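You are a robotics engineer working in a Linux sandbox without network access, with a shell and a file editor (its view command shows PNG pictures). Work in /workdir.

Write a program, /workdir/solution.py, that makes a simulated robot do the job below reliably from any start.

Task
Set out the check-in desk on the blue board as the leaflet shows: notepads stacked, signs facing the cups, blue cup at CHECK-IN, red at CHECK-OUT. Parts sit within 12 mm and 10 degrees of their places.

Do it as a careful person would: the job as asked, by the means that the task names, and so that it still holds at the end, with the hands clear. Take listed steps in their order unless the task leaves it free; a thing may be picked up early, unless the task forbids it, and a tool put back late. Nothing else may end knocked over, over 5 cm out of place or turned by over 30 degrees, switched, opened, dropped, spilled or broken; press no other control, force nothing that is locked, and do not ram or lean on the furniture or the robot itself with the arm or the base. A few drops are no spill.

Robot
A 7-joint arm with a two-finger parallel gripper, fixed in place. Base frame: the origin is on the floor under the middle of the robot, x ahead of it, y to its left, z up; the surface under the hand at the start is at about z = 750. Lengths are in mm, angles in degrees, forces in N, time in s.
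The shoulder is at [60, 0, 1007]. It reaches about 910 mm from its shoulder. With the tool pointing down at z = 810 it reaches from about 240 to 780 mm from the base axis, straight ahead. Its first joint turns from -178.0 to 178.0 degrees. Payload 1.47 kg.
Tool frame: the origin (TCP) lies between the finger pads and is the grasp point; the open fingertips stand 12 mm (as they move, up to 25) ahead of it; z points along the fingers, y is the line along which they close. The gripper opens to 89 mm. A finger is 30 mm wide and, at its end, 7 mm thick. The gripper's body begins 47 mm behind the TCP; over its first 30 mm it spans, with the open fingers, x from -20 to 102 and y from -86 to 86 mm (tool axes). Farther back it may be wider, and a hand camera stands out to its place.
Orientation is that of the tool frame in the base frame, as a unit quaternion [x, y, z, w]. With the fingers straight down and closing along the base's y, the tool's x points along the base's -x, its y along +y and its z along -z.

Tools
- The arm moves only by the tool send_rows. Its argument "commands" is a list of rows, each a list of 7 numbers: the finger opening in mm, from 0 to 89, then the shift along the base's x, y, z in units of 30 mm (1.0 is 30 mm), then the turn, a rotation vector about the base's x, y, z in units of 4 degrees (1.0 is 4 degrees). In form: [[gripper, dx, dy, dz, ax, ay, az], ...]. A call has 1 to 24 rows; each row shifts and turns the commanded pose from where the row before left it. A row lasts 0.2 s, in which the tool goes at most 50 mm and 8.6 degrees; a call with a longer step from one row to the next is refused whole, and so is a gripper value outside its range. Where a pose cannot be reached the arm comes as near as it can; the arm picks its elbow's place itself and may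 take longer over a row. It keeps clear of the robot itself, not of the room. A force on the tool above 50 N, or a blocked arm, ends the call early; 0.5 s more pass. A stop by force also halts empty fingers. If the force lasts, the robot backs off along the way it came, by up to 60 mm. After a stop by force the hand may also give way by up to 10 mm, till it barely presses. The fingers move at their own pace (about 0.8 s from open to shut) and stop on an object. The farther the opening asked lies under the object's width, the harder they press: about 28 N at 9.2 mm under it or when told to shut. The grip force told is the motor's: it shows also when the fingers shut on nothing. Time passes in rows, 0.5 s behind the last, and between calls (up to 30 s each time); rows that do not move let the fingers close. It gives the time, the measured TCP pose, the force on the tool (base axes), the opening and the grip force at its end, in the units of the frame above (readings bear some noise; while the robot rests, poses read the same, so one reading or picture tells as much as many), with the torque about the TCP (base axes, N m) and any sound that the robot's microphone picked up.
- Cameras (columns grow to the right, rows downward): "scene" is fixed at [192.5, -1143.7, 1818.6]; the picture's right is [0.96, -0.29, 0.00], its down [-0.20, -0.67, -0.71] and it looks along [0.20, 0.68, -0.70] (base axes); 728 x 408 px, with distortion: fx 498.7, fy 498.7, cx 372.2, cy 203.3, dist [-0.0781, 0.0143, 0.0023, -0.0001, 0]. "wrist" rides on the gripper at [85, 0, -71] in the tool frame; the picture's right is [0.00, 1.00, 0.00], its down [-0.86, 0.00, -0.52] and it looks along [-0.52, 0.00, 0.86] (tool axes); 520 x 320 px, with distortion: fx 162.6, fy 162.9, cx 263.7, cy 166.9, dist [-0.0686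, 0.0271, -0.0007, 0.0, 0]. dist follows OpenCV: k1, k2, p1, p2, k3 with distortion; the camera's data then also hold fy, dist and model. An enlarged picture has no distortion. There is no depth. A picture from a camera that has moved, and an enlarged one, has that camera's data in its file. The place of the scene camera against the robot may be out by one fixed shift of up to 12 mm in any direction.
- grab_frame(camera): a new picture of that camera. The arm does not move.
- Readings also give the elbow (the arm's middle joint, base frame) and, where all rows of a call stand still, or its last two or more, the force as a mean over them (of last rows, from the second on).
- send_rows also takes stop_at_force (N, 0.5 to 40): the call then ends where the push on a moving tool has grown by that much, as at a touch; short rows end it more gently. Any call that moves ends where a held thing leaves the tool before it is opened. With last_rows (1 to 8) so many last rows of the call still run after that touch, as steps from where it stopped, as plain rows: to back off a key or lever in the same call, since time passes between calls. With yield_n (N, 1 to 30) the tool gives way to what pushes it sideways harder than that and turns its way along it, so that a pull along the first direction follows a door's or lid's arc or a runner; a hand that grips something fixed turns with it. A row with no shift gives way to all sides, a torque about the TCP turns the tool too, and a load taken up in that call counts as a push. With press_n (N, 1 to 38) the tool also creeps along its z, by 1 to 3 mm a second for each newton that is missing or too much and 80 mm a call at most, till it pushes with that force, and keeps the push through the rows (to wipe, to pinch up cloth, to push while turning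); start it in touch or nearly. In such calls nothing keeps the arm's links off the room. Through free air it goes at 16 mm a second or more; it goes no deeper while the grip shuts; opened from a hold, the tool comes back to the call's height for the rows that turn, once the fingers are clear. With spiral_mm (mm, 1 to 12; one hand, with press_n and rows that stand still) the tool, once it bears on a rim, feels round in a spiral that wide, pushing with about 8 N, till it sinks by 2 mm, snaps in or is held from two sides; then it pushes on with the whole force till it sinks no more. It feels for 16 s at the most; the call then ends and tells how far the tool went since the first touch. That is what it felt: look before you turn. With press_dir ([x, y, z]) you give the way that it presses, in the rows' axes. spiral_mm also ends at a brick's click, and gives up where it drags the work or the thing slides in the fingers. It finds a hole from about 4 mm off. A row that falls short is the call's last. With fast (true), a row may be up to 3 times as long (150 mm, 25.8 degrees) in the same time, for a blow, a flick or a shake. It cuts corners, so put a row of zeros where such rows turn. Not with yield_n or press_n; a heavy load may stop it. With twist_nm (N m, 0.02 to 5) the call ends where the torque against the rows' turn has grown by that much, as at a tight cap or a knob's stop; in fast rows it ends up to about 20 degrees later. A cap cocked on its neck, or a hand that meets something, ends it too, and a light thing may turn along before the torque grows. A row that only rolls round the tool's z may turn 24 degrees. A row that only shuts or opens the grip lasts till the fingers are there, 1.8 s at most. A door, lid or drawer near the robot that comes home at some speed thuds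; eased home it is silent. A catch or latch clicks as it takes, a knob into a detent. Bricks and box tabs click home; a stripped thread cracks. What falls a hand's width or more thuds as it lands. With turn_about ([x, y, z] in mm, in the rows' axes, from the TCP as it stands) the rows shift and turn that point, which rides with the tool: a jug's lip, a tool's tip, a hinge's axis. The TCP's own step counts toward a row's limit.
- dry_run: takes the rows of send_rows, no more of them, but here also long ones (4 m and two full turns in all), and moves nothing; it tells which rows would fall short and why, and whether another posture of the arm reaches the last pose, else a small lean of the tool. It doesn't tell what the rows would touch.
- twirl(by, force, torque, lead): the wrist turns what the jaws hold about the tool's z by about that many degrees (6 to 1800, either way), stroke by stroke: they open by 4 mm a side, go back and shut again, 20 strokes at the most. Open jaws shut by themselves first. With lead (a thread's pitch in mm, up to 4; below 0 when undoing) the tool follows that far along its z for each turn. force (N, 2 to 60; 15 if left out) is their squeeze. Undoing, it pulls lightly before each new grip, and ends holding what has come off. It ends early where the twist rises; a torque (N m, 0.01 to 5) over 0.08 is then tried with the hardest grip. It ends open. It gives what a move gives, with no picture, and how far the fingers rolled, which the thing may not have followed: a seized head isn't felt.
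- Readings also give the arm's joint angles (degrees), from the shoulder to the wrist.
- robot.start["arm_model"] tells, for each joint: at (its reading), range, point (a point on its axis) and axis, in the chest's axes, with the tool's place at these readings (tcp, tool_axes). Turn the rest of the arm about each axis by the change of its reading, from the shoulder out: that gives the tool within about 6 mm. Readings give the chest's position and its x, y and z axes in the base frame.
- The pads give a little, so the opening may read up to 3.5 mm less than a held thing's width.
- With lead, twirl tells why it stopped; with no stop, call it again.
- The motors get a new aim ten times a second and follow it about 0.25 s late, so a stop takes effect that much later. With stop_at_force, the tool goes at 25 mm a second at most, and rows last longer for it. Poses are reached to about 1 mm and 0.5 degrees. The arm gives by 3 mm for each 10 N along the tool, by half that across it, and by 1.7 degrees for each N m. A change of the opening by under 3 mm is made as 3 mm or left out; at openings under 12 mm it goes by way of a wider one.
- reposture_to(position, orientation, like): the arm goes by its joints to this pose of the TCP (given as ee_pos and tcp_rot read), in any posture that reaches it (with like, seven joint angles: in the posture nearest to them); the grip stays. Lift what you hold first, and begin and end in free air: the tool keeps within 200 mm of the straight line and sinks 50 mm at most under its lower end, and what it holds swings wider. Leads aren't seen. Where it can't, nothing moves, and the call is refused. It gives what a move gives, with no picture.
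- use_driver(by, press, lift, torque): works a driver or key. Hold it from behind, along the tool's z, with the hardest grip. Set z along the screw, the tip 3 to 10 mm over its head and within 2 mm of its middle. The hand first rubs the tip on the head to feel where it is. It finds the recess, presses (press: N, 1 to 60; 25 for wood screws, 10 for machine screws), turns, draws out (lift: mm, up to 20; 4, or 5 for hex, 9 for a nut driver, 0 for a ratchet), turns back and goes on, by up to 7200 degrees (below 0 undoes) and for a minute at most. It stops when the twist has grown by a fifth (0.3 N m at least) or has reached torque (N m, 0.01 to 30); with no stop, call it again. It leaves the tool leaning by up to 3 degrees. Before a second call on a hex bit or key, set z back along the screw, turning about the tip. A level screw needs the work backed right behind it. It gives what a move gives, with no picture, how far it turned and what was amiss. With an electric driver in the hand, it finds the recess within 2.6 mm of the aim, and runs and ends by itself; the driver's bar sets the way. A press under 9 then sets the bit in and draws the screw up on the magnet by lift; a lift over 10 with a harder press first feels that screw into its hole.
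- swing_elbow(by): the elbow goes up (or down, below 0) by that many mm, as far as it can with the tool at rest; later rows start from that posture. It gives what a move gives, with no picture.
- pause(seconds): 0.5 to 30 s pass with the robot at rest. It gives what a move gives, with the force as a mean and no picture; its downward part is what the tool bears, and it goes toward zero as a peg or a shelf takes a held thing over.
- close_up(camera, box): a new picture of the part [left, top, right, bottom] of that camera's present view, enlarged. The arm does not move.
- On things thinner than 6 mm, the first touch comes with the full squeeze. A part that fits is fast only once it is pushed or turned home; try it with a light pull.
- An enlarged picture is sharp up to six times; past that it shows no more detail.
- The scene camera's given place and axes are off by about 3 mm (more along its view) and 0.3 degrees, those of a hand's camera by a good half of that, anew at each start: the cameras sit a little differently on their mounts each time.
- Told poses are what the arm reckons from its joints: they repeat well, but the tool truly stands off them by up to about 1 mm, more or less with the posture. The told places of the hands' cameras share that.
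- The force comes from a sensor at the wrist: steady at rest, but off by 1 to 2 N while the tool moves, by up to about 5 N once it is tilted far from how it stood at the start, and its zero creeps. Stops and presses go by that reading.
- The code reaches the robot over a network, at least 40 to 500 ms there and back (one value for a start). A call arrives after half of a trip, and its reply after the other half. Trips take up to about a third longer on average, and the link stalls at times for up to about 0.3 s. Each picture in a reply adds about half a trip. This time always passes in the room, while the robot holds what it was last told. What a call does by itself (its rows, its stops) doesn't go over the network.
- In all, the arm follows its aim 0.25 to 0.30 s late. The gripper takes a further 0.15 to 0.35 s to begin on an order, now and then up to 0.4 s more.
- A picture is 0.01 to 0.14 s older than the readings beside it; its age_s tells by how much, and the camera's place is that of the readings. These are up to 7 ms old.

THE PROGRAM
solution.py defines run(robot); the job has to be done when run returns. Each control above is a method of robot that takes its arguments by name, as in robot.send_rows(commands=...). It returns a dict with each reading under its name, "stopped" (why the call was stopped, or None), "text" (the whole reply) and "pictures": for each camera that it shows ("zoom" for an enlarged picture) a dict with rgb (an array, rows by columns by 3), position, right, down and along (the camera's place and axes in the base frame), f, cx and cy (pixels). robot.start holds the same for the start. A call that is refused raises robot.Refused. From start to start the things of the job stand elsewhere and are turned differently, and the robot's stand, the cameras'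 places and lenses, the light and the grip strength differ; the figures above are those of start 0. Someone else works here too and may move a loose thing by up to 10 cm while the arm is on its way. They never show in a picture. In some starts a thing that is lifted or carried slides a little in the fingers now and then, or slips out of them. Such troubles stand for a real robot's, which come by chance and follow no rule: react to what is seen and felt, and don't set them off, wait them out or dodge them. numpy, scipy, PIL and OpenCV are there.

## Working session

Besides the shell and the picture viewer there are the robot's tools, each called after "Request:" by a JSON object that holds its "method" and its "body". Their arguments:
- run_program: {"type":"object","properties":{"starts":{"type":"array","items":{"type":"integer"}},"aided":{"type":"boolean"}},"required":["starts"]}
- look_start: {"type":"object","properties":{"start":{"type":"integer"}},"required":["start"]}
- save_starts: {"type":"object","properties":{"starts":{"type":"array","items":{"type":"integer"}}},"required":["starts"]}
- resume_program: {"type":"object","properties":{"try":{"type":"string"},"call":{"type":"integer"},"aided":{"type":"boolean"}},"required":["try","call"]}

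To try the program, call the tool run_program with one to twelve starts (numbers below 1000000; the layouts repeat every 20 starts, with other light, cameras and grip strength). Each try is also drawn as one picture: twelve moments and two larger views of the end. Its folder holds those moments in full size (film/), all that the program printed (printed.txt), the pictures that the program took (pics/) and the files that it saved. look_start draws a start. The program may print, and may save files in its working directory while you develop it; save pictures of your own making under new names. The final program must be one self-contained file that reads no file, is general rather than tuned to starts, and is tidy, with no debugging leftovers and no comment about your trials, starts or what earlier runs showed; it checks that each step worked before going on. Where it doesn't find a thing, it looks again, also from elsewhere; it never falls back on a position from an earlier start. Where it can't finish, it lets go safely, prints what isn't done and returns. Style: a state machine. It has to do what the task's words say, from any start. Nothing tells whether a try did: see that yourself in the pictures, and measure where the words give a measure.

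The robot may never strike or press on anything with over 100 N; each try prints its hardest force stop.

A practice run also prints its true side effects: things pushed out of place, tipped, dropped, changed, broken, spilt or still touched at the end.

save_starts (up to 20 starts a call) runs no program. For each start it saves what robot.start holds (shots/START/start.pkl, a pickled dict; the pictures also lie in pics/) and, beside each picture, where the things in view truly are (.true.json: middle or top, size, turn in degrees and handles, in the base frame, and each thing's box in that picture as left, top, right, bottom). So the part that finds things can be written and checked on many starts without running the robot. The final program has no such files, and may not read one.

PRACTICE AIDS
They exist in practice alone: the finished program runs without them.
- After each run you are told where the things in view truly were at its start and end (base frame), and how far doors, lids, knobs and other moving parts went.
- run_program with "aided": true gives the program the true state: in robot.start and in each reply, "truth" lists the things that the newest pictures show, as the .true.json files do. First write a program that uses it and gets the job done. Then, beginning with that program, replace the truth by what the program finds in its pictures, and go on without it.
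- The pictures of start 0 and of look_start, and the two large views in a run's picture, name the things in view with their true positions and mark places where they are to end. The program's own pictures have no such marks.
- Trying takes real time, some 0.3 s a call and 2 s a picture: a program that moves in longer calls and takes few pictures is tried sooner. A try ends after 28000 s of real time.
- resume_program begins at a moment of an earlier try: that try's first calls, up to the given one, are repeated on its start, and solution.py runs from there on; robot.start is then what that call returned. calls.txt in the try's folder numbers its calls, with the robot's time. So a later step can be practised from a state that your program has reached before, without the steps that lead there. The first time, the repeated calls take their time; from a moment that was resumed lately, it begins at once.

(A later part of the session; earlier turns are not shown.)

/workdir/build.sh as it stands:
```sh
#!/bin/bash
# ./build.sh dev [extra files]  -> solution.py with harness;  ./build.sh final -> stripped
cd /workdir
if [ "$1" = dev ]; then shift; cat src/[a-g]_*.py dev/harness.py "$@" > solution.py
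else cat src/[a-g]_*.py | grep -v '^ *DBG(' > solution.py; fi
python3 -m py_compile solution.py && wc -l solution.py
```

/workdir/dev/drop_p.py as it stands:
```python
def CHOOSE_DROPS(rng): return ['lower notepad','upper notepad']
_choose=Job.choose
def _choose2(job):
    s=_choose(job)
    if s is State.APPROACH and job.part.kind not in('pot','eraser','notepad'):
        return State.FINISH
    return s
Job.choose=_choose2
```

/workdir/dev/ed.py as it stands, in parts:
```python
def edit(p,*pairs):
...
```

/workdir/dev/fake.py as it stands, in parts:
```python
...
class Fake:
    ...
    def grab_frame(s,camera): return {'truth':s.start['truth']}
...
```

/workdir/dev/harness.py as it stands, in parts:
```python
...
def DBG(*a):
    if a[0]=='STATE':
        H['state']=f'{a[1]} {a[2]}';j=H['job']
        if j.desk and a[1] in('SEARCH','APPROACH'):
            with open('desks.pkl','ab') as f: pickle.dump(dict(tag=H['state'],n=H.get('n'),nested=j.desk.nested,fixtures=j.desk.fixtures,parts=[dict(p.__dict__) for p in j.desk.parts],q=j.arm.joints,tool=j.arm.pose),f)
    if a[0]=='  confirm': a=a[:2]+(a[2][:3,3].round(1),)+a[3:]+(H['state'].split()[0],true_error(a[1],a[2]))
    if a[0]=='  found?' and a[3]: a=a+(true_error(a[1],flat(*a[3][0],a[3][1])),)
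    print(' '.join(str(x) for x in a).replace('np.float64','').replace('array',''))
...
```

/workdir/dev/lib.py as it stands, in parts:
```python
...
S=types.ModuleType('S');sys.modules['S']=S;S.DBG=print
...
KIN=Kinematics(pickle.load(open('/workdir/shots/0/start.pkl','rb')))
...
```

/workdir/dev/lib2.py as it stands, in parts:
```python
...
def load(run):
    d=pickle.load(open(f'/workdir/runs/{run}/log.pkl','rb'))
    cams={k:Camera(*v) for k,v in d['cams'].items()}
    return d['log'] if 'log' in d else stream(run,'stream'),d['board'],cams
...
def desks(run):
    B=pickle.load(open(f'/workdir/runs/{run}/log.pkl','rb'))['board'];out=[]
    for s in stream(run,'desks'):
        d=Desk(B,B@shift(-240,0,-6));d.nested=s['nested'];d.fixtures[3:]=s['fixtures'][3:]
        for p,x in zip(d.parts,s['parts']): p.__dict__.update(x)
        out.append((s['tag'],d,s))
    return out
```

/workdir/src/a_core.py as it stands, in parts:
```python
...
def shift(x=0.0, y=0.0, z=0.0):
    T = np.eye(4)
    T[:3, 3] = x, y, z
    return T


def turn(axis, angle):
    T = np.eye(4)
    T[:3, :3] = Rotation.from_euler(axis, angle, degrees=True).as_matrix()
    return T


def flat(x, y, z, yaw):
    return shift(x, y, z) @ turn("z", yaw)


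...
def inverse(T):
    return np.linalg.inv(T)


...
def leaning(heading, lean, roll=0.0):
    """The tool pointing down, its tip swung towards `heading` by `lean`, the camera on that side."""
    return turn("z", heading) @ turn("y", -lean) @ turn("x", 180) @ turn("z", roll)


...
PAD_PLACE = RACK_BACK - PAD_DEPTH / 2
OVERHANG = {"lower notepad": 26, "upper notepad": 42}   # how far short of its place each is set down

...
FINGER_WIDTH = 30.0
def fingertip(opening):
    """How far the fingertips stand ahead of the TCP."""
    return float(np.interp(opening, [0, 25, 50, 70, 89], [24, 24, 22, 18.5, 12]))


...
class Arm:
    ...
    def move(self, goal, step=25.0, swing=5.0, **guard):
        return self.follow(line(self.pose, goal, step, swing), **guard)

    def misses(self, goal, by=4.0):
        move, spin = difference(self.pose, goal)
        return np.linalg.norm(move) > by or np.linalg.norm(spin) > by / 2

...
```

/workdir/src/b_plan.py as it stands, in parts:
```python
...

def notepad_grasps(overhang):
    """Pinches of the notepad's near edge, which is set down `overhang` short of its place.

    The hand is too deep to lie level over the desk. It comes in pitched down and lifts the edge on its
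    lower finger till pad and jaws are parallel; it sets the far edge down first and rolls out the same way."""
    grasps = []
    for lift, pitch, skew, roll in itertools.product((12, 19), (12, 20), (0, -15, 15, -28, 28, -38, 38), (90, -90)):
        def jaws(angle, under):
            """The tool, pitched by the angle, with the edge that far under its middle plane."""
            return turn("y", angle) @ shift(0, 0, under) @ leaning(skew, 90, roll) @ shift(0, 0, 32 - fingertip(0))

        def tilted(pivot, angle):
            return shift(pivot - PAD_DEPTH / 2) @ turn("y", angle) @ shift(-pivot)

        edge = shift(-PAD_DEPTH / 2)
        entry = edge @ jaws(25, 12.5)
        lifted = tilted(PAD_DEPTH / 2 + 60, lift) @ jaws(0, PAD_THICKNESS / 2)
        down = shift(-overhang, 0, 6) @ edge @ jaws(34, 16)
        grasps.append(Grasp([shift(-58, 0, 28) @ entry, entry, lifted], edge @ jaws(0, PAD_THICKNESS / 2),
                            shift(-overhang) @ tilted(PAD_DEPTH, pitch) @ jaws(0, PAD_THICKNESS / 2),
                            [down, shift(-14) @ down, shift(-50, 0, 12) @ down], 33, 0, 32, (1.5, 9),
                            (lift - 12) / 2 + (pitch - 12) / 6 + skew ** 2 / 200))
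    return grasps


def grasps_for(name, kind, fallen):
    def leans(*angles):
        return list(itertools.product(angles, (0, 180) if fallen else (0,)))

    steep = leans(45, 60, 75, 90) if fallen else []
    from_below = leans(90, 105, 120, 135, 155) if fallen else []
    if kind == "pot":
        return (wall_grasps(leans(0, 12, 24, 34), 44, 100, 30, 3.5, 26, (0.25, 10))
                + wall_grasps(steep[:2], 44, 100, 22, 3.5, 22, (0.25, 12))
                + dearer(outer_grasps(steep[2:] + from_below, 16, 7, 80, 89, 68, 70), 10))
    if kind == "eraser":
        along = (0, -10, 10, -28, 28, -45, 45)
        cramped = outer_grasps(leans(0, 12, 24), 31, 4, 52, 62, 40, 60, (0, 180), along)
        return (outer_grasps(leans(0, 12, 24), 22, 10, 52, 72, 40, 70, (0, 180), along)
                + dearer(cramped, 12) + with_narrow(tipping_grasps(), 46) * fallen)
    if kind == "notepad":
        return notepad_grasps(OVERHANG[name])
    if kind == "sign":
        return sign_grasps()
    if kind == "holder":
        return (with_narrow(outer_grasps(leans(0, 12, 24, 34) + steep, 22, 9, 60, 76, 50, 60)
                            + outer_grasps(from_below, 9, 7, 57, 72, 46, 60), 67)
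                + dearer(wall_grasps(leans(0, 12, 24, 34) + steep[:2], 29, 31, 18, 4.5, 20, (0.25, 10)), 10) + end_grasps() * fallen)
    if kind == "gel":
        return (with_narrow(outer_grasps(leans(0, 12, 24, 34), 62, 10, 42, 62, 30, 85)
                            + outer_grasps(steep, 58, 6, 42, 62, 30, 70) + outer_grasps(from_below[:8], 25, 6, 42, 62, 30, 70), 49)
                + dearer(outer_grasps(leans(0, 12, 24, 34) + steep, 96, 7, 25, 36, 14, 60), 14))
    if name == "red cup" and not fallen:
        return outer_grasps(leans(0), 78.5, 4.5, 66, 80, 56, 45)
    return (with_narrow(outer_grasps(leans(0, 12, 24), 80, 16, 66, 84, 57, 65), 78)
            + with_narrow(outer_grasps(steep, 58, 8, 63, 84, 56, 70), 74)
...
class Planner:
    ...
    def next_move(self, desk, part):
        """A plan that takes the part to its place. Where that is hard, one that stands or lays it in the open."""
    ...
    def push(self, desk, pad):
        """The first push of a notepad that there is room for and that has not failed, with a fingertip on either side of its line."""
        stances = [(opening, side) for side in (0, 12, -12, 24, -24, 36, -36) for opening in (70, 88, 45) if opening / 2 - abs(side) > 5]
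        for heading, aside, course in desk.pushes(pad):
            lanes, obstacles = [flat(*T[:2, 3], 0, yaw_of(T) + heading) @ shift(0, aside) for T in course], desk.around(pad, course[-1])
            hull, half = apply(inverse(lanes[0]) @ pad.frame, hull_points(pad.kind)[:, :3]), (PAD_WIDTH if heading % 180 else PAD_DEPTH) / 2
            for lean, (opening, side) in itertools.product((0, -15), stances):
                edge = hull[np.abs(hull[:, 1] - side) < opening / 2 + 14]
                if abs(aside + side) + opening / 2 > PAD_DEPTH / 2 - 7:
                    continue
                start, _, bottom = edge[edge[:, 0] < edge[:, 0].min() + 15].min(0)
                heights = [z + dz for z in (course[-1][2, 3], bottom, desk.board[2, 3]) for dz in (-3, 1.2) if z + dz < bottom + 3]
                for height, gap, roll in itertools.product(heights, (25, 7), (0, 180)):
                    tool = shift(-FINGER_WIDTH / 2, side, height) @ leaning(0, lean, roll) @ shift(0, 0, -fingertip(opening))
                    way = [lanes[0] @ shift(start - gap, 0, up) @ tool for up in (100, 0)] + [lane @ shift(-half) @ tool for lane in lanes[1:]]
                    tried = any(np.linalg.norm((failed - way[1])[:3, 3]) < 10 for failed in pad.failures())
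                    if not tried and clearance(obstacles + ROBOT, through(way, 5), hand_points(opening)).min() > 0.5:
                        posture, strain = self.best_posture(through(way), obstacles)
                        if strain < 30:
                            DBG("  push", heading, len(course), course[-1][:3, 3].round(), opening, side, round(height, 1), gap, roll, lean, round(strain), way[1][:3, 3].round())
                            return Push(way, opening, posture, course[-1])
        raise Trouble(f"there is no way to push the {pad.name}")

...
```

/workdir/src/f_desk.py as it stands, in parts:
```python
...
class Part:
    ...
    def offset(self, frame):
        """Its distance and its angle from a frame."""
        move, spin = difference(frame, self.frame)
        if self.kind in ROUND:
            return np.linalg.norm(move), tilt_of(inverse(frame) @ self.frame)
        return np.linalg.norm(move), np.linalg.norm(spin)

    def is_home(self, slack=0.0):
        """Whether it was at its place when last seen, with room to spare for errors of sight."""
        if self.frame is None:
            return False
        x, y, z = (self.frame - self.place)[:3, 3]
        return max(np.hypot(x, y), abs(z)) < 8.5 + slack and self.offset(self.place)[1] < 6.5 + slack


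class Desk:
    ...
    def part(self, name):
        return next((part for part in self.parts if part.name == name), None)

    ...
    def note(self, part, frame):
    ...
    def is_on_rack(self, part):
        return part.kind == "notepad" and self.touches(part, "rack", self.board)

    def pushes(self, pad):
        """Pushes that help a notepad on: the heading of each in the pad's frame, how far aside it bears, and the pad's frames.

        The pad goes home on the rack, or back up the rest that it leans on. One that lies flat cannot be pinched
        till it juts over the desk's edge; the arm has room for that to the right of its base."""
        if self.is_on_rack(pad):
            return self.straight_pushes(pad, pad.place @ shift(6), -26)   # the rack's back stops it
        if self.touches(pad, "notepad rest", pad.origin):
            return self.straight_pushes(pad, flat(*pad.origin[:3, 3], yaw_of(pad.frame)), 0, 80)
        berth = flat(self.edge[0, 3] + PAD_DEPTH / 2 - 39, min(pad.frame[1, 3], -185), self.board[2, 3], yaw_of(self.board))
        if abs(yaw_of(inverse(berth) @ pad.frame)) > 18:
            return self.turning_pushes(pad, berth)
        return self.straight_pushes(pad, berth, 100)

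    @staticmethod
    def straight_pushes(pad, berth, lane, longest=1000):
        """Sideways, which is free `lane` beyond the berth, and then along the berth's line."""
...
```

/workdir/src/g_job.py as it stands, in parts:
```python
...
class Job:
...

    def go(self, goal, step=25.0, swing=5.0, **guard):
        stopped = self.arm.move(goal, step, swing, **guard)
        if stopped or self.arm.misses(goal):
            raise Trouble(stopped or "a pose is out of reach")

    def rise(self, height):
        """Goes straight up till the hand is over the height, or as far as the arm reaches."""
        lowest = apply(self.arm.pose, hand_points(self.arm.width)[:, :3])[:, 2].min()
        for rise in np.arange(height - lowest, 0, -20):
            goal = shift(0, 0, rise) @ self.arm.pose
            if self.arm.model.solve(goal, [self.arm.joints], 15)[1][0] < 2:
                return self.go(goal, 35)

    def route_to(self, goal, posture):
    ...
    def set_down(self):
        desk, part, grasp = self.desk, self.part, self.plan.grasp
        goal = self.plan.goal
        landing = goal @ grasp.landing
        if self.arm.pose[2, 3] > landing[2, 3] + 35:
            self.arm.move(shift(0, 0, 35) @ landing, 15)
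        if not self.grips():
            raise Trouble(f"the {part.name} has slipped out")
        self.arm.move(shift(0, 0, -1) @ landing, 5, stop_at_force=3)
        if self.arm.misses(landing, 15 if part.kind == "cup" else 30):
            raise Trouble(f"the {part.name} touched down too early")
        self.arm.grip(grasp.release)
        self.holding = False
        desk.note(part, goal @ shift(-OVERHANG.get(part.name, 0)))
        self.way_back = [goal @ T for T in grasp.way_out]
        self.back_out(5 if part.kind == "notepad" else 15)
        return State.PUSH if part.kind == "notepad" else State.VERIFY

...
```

Request:
{"method": "resume_program", "body": {"try": "036_start175", "call": 213, "aided": true}}

```text
start 175: the program crashed; ended at 421 s after 1 calls; force stops 0; side effects: notepad is still touched; notepad cover is still touched; picture: runs/037_start175/film.png
truly, at the start (base frame, mm): mesh pen pot middle [512.0, -408.0, 800.0], turned -73.0 degrees; whiteboard eraser middle [528.0, 296.0, 769.0], turned 4.0 degrees; yellow notepad middle [340.0, 378.0, 792.0], turned -83.0 degrees; yellow notepad middle [335.0, -455.0, 792.0], turned -87.0 degrees; hand gel middle [694.0, -207.0, 802.0], turned -92.0 degrees; check-in sign middle [711.0, -393.0, 770.0], turned -166.0 degrees; check-out sign middle [727.0, 298.0, 770.0], turned 11.0 degrees; cup holder middle [701.0, -8.0, 765.0], turned -90.0 degrees; blue paper cup middle [720.0, 126.0, 790.0], turned -101.0 degrees; cup holder middle [700.0, -119.0, 765.0], turned -85.0 degrees; red paper cup middle [720.0, 126.0, 798.0], turned -101.0 degrees; left notepad cover middle [341.0, 378.0, 795.0], turned to -0.0 degrees (shut 0.0, open 182.0)
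truly, at the end (base frame, mm): mesh pen pot middle [560.0, 149.0, 806.0], turned -13.0 degrees; whiteboard eraser middle [560.0, -250.0, 775.0], turned 0.0 degrees; yellow notepad middle [340.0, 378.0, 792.0], turned -83.0 degrees; yellow notepad middle [545.0, -57.0, 823.0], turned -88.0 degrees; hand gel middle [694.0, -207.0, 802.0], turned -92.0 degrees; check-out sign middle [727.0, 298.0, 770.0], turned 11.0 degrees; cup holder middle [701.0, -8.0, 765.0], turned -90.0 degrees; blue paper cup middle [720.0, 126.0, 790.0], turned -101.0 degrees; cup holder middle [700.0, -119.0, 765.0], turned -85.0 degrees; red paper cup middle [720.0, 126.0, 798.0], turned -101.0 degrees; desk board middle [445.0, -50.0, 773.0], turned -90.0 degrees; right notepad cover middle [546.0, -58.0, 826.0], turned to -0.0 degrees (shut 0.0, open 182.0); check-in sign face middle [707.0, -375.0, 793.0], turned to -0.9 degrees (shut -55.0, open 60.0); notepad rest middle [335.0, -455.0, 770.0], turned -87.0 degrees; left notepad cover middle [341.0, 378.0, 795.0], turned to -0.0 degrees (shut 0.0, open 182.0); check-out sign face middle [730.0, 280.0, 793.0], turned to -0.9 degrees (shut -55.0, open 60.0)
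truly, parts that move: left notepad cover turns from 0 (shut) to 182 (open) degrees: -0 at the start, -0 to -0 on the way, -0 at the end; right notepad cover turns from 0 (shut) to 182 (open) degrees: -0 at the start, -0 to -0 on the way, -0 at the end; check-in sign face turns from -55 (shut) to 60 (open) degrees: -0.9 at the start, -0.9 to -0.9 on the way, -0.9 at the end; check-out sign face turns from -55 (shut) to 60 (open) degrees: -0.9 at the start, -0.9 to -0.9 on the way, -0.9 at the end
[438.0, -46.0, 852.7] [0.639, -0.427, 0.3, -0.565] 6.3 [-0.07, -0.05, -0.52]
Traceback (most recent call last):
  File "solution.py", line 5, in run
    print([(t['name'],t['centre'],t['yaw'],t.get('tilt'),t.get('foot_top_z')) for t in r.get('truth',[]) if 'notepad' in t['name']])
                                  ~^^^^^^^
KeyError: 'yaw'
```

```bash
cd /workdir && cat > solution.py <<'E'
def run(robot):
    print(robot.start['ee_pos'], robot.start['tcp_rot'], robot.start['width'], robot.start['wrist_torque'])
    r=robot.grab_frame(camera='scene')
    print([(t['name'],t['centre'],t.get('yaw'),t.get('tilt'),t.get('foot_top_z')) for t in r.get('truth',[]) if t['name']=='yellow notepad'])
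E
sed -n 203,212p runs/036_start175/calls.txt
```

```text
203 384.2 s pause
204 385.7 s pause
205 387.4 s send_rows
206 393.7 s send_rows
207 402.8 s send_rows
208 404.2 s pause
209 409.5 s send_rows
210 415.1 s send_rows
211 416.6 s pause
212 419.0 s send_rows
```

Request:
{"method": "resume_program", "body": {"try": "036_start175", "call": 205, "aided": true}}

```text
start 175: the program ran to its end; ended at 388 s after 1 calls; force stops 0; side effects: notepad is still touched; notepad cover is still touched; picture: runs/038_start175/film.png
truly, at the start (base frame, mm): mesh pen pot middle [512.0, -408.0, 800.0], turned -73.0 degrees; whiteboard eraser middle [528.0, 296.0, 769.0], turned 4.0 degrees; yellow notepad middle [340.0, 378.0, 792.0], turned -83.0 degrees; yellow notepad middle [335.0, -455.0, 792.0], turned -87.0 degrees; hand gel middle [694.0, -207.0, 802.0], turned -92.0 degrees; check-in sign middle [711.0, -393.0, 770.0], turned -166.0 degrees; check-out sign middle [727.0, 298.0, 770.0], turned 11.0 degrees; cup holder middle [701.0, -8.0, 765.0], turned -90.0 degrees; blue paper cup middle [720.0, 126.0, 790.0], turned -101.0 degrees; cup holder middle [700.0, -119.0, 765.0], turned -85.0 degrees; red paper cup middle [720.0, 126.0, 798.0], turned -101.0 degrees; left notepad cover middle [341.0, 378.0, 795.0], turned to -0.0 degrees (shut 0.0, open 182.0)
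truly, at the end (base frame, mm): mesh pen pot middle [560.0, 149.0, 806.0], turned -13.0 degrees; whiteboard eraser middle [560.0, -250.0, 775.0], turned 0.0 degrees; yellow notepad middle [340.0, 378.0, 792.0], turned -83.0 degrees; yellow notepad middle [258.0, -225.0, 786.0], turned -90.0 degrees; hand gel middle [694.0, -207.0, 802.0], turned -92.0 degrees; check-out sign middle [727.0, 298.0, 770.0], turned 11.0 degrees; cup holder middle [701.0, -8.0, 765.0], turned -90.0 degrees; blue paper cup middle [720.0, 126.0, 790.0], turned -101.0 degrees; cup holder middle [700.0, -119.0, 765.0], turned -85.0 degrees; red paper cup middle [720.0, 126.0, 798.0], turned -101.0 degrees; right notepad cover middle [258.0, -226.0, 789.0], turned to -0.0 degrees (shut 0.0, open 182.0); notepad rest middle [335.0, -455.0, 770.0], turned -87.0 degrees; desk board middle [445.0, -50.0, 773.0], turned -90.0 degrees
truly, parts that move: left notepad cover turns from 0 (shut) to 182 (open) degrees: -0 at the start, -0 to -0 on the way, -0 at the end; right notepad cover turns from 0 (shut) to 182 (open) degrees: -0 at the start, -0 to -0 on the way, -0 at the end; check-in sign face turns from -55 (shut) to 60 (open) degrees: -0.9 at the start, -0.9 to -0.9 on the way, -0.9 at the end; check-out sign face turns from -55 (shut) to 60 (open) degrees: -0.9 at the start, -0.9 to -0.9 on the way, -0.9 at the end
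[177.4, -221.2, 803.8] [0.64, -0.428, 0.297, -0.565] 5.9 [-0.09, -0.02, -0.54]
[('yellow notepad', [340.0, 378.0, 792.0], -83.0, 0, [790.0, 795.0]), ('yellow notepad', [258.0, -225.0, 786.0], -90.0, 12, [765.0, 807.0])]
```

```bash
cd /workdir && cat > /tmp/e.py <<'E'
import sys; sys.path.insert(0,'dev')
from ed import edit
edit('src/a_core.py',
("""OVERHANG = {"lower notepad": 26, "upper notepad": 42}   # how far short of its place each is set down""",
 """OVERHANG = 42.0   # a notepad is set down this far short of its place, and then pushed home"""))
edit('src/b_plan.py',
('''def notepad_grasps(overhang):
    """Pinches of the notepad's near edge, which is set down `overhang` short of its place.
''','''def notepad_grasps():
    """Pinches of the notepad's near edge.
'''),
("down = shift(-overhang, 0, 6)","down = shift(-OVERHANG, 0, 6)"),
("shift(-overhang) @ tilted","shift(-OVERHANG) @ tilted"),
("notepad_grasps(OVERHANG[name])","notepad_grasps()"),
("44, 100, 30, 3.5, 26, (0.25, 10))","44, 100, 30, 3.5, 26, (0.25, 16))"),
("44, 100, 22, 3.5, 22, (0.25, 12))","44, 100, 22, 3.5, 22, (0.25, 16))"),
("29, 31, 18, 4.5, 20, (0.25, 10))","29, 31, 18, 4.5, 20, (0.25, 14))"),
("itertools.product((0, -15), stances)","itertools.product((0, -15, -30), stances)"),
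("tool = shift(-FINGER_WIDTH / 2, side, height) @ leaning(0, lean, roll) @ shift(0, 0, -fingertip(opening))",
 "tool = shift(0, side, height) @ turn(\"y\", -lean) @ shift(-FINGER_WIDTH / 2, 0, fingertip(opening)) @ leaning(0, 0, roll)"),
("""                        if strain < 30:
                            DBG("  push\"""","""                        if strain < 18:
                            DBG("  push\""""),
)
edit('src/f_desk.py',
("return max(np.hypot(x, y), abs(z)) < 8.5 + slack and self.offset(self.place)[1] < 6.5 + slack",
 "return np.hypot(x, y) < 8.5 + slack and abs(z) < 5 + slack and self.offset(self.place)[1] < 6.5 + slack"),
("""            return self.straight_pushes(pad, pad.place @ shift(6), -26)   # the rack's back stops it
""","""            riding = (inverse(pad.place) @ pad.frame)[0, 3] > 4   # on the rack's back, which ought to have stopped it
            return self.straight_pushes(pad, pad.place @ shift(-26 if riding else 6), -26)
"""),
("""        return self.straight_pushes(pad, berth, 100)
""","""        return self.straight_pushes(pad, berth, 100) + self.straight_pushes(pad, berth @ shift(0, -70), 100)
"""))
edit('src/g_job.py',
("shift(-OVERHANG.get(part.name, 0))","shift(-OVERHANG * (part.kind == \"notepad\"))"),
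("""                return self.go(goal, 35)
""","""                return self.go(goal, 35, slack=np.inf)
"""),
("""    def go(self, goal, step=25.0, swing=5.0, **guard):
        stopped = self.arm.move(goal, step, swing, **guard)
        if stopped or self.arm.misses(goal):""","""    def go(self, goal, step=25.0, swing=5.0, slack=4.0, **guard):
        stopped = self.arm.move(goal, step, swing, **guard)
        if stopped or self.arm.misses(goal, slack):"""))
E
python3 /tmp/e.py && ./build.sh dev dev/drop.py dev/drop_p.py && cd dev && cat > t58.py <<'E'
from lib2 import *
S.DBG=print
P=Planner(KIN)
for run in sys.argv[1:]:
    B=load(run)[1];print(run,B[:3,3].round())
    d=[x for x in desks(run) if x[0]=='APPROACH upper notepad'][0][1];p=d.part('upper notepad');p.taken=True;s=np.sign(p.origin[1,3]-B[1,3])
    cases={'normal':p.place@shift(-42),'riding':p.place@shift(6,2,5)@turn('y',-3.5),'173':flat(342,-185,756,0),'skew':flat(295,B[1,3]+92,756,-49),'skew169':flat(279,B[1,3]+65,756,-54),'skew2':flat(340,B[1,3]+40,756,-35),'skew3':flat(344,B[1,3]-152,756,26)}
    for k,T in cases.items():
        print(' ',k);d.note(p,T);t0=time.time()
        for i in range(7):
            if p.is_home() and k!='riding' or (i and p.is_home()): break
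            if not d.is_on_rack(p):
                S.DBG=lambda *a:None;pl=P.next_move(d,p);S.DBG=print
                if pl: print('  pinch',round(pl.cost));break
            try: g=P.push(d,p).goal;d.note(p,g@shift(-6*(abs(g[0,3]-p.place[0,3]-6)<1)))
            except Trouble as e: print('  ',e);break
        print('     s',round(time.time()-t0,1))
E
(OMP_NUM_THREADS=1 python3 t58.py 035_start167 > /tmp/a.txt 2>&1 &  OMP_NUM_THREADS=1 python3 t58.py 035_start172 > /tmp/b.txt 2>&1 ; wait); cat /tmp/a.txt /tmp/b.txt | cut -c1-110
```

```text
2152 solution.py
035_start167 [ 445. -101.  756.]
  normal
  push 0.0 2 [ 548. -101.  786.] 70 0 782.6 25 0 0 0 [ 371. -101.  801.]
     s 0.1
  riding
  push 180.0 2 [516. -99. 786.] 70 0 797.2 25 180 0 0 [677. -99. 816.]
  push 0.0 2 [548. -99. 786.] 70 0 782.6 25 0 0 0 [387. -99. 801.]
     s 0.3
  173
  push -90.0 2 [ 342. -255.  756.] 70 0 757.2 25 0 0 2 [342. -40. 776.]
  push 180.0 2 [ 255. -255.  756.] 70 0 757.2 25 0 0 5 [ 471. -255.  776.]
  pinch 6
     s 20.7
  skew
  push 0 6 [370. -43. 756.] 70 0 757.2 7 0 -30 16 [198.  39. 781.]
  push -90.0 2 [ 370. -185.  756.] 70 0 757.2 25 0 0 1 [371. 102. 776.]
  push -90.0 2 [ 370. -255.  756.] 70 0 757.2 25 0 0 1 [370. -40. 776.]
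  push 180.0 2 [ 255. -255.  756.] 88 36 757.2 25 0 0 3 [ 499. -292.  770.]
  pinch 6
     s 49.9
  skew169
  push 0 6 [360. -77. 756.] 70 24 757.2 7 0 -30 12 [206.  34. 781.]
  push -90.0 2 [ 360. -185.  756.] 70 0 757.2 25 0 0 1 [360.  68. 776.]
  push -90.0 2 [ 359. -255.  756.] 70 0 757.2 25 0 0 1 [360. -40. 776.]
  push 180.0 2 [ 255. -255.  756.] 70 0 757.2 7 0 0 5 [ 470. -255.  776.]
  pinch 6
     s 43.2
  skew2
  push 270 6 [ 322. -118.  756.] 70 24 757.2 25 0 0 8 [408.  68. 776.]
  push -90.0 2 [ 322. -185.  756.] 70 0 757.2 25 0 0 4 [322.  27. 776.]
  push 180.0 2 [ 255. -185.  756.] 70 0 757.2 7 0 0 10 [ 433. -185.  776.]
  pinch 6
     s 6.6
  skew3
  push 180 6 [ 300. -263.  756.] 45 0 757.2 7 0 0 1 [ 462. -242.  780.]
  push 180.0 2 [ 255. -263.  756.] 70 0 757.2 25 0 0 1 [ 429. -263.  776.]
  pinch 6
     s 1.2
035_start172 [ 445. -200.  756.]
  normal
  push 0.0 2 [ 548. -200.  786.] 70 0 782.6 25 0 0 0 [ 371. -200.  801.]
     s 0.1
  riding
  push 180.0 2 [ 516. -198.  786.] 70 0 797.2 25 0 0 17 [ 677. -199.  816.]
  push 0.0 2 [ 548. -198.  786.] 70 0 782.6 25 0 0 0 [ 387. -198.  801.]
     s 0.2
  173
  push -90.0 2 [ 342. -255.  756.] 70 0 757.2 25 0 0 2 [342. -40. 776.]
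  push -90.0 2 [ 342. -325.  756.] 70 0 757.2 25 0 0 1 [ 342. -110.  776.]
  push -90.0 2 [ 342. -395.  756.] 70 0 757.2 25 0 0 1 [ 342. -180.  776.]
  push 180.0 2 [ 255. -395.  756.] 70 0 757.2 25 0 0 1 [ 471. -395.  776.]
  pinch 3
     s 73.9
  skew
  push 0 6 [ 370. -143.  756.] 70 0 757.2 25 0 -30 4 [186. -47. 781.]
  push -90.0 2 [ 370. -185.  756.] 70 0 757.2 25 0 0 1 [371.   2. 776.]
  push -90.0 2 [ 370. -255.  756.] 70 0 757.2 25 0 0 1 [370. -40. 776.]
  push -90.0 2 [ 370. -325.  756.] 70 0 757.2 25 0 0 1 [ 370. -110.  776.]
  push -90.0 2 [ 370. -395.  756.] 70 0 757.2 25 0 0 1 [ 370. -180.  776.]
  push 180.0 2 [ 255. -395.  756.] 70 0 757.2 25 0 0 1 [ 499. -395.  776.]
  pinch 3
     s 85.2
  skew169
  push 0 6 [ 360. -177.  756.] 70 0 757.2 25 0 -30 5 [176. -65. 781.]
  push -90.0 2 [ 360. -185.  756.] 70 0 757.2 25 0 0 1 [360. -32. 776.]
  push -90.0 2 [ 360. -255.  756.] 70 0 757.2 25 0 0 1 [360. -40. 776.]
  push -90.0 2 [ 360. -325.  756.] 70 0 757.2 25 0 0 1 [ 360. -110.  776.]
  push -90.0 2 [ 360. -395.  756.] 70 0 757.2 25 0 0 1 [ 360. -180.  776.]
  push 180.0 2 [ 255. -395.  756.] 70 0 757.2 25 0 0 1 [ 489. -395.  776.]
  pinch 3
     s 72.3
  skew2
  push 270 6 [ 322. -218.  756.] 70 0 757.2 25 0 0 9 [389. -18. 776.]
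  push 180.0 2 [ 255. -218.  756.] 70 0 757.2 7 0 0 6 [ 433. -218.  776.]
  pinch 10
     s 8.7
  skew3
  push 180 6 [ 300. -363.  756.] 45 0 757.2 7 0 0 1 [ 462. -341.  780.]
  push 180.0 2 [ 255. -362.  756.] 70 0 757.2 25 0 0 1 [ 429. -363.  776.]
  pinch 3
     s 0.8
```

```bash
cd /workdir && ./build.sh dev && cat > dev/judge.py <<'E'
"""python3 judge.py RUN : end truth against the leaflet's places (from the harness-free files of the run)"""
import sys,glob,os
for d in sorted(glob.glob(f'/workdir/runs/{sys.argv[1]}_*'))[:1]: print(os.listdir(d))
E
python3 dev/judge.py 036
```

```text
2113 solution.py
['film', 'calls.txt', 'solution.py', 'desks.pkl', 'printed.txt', 'stream.pkl', 'pics', 'log.pkl', 'film.png']
```

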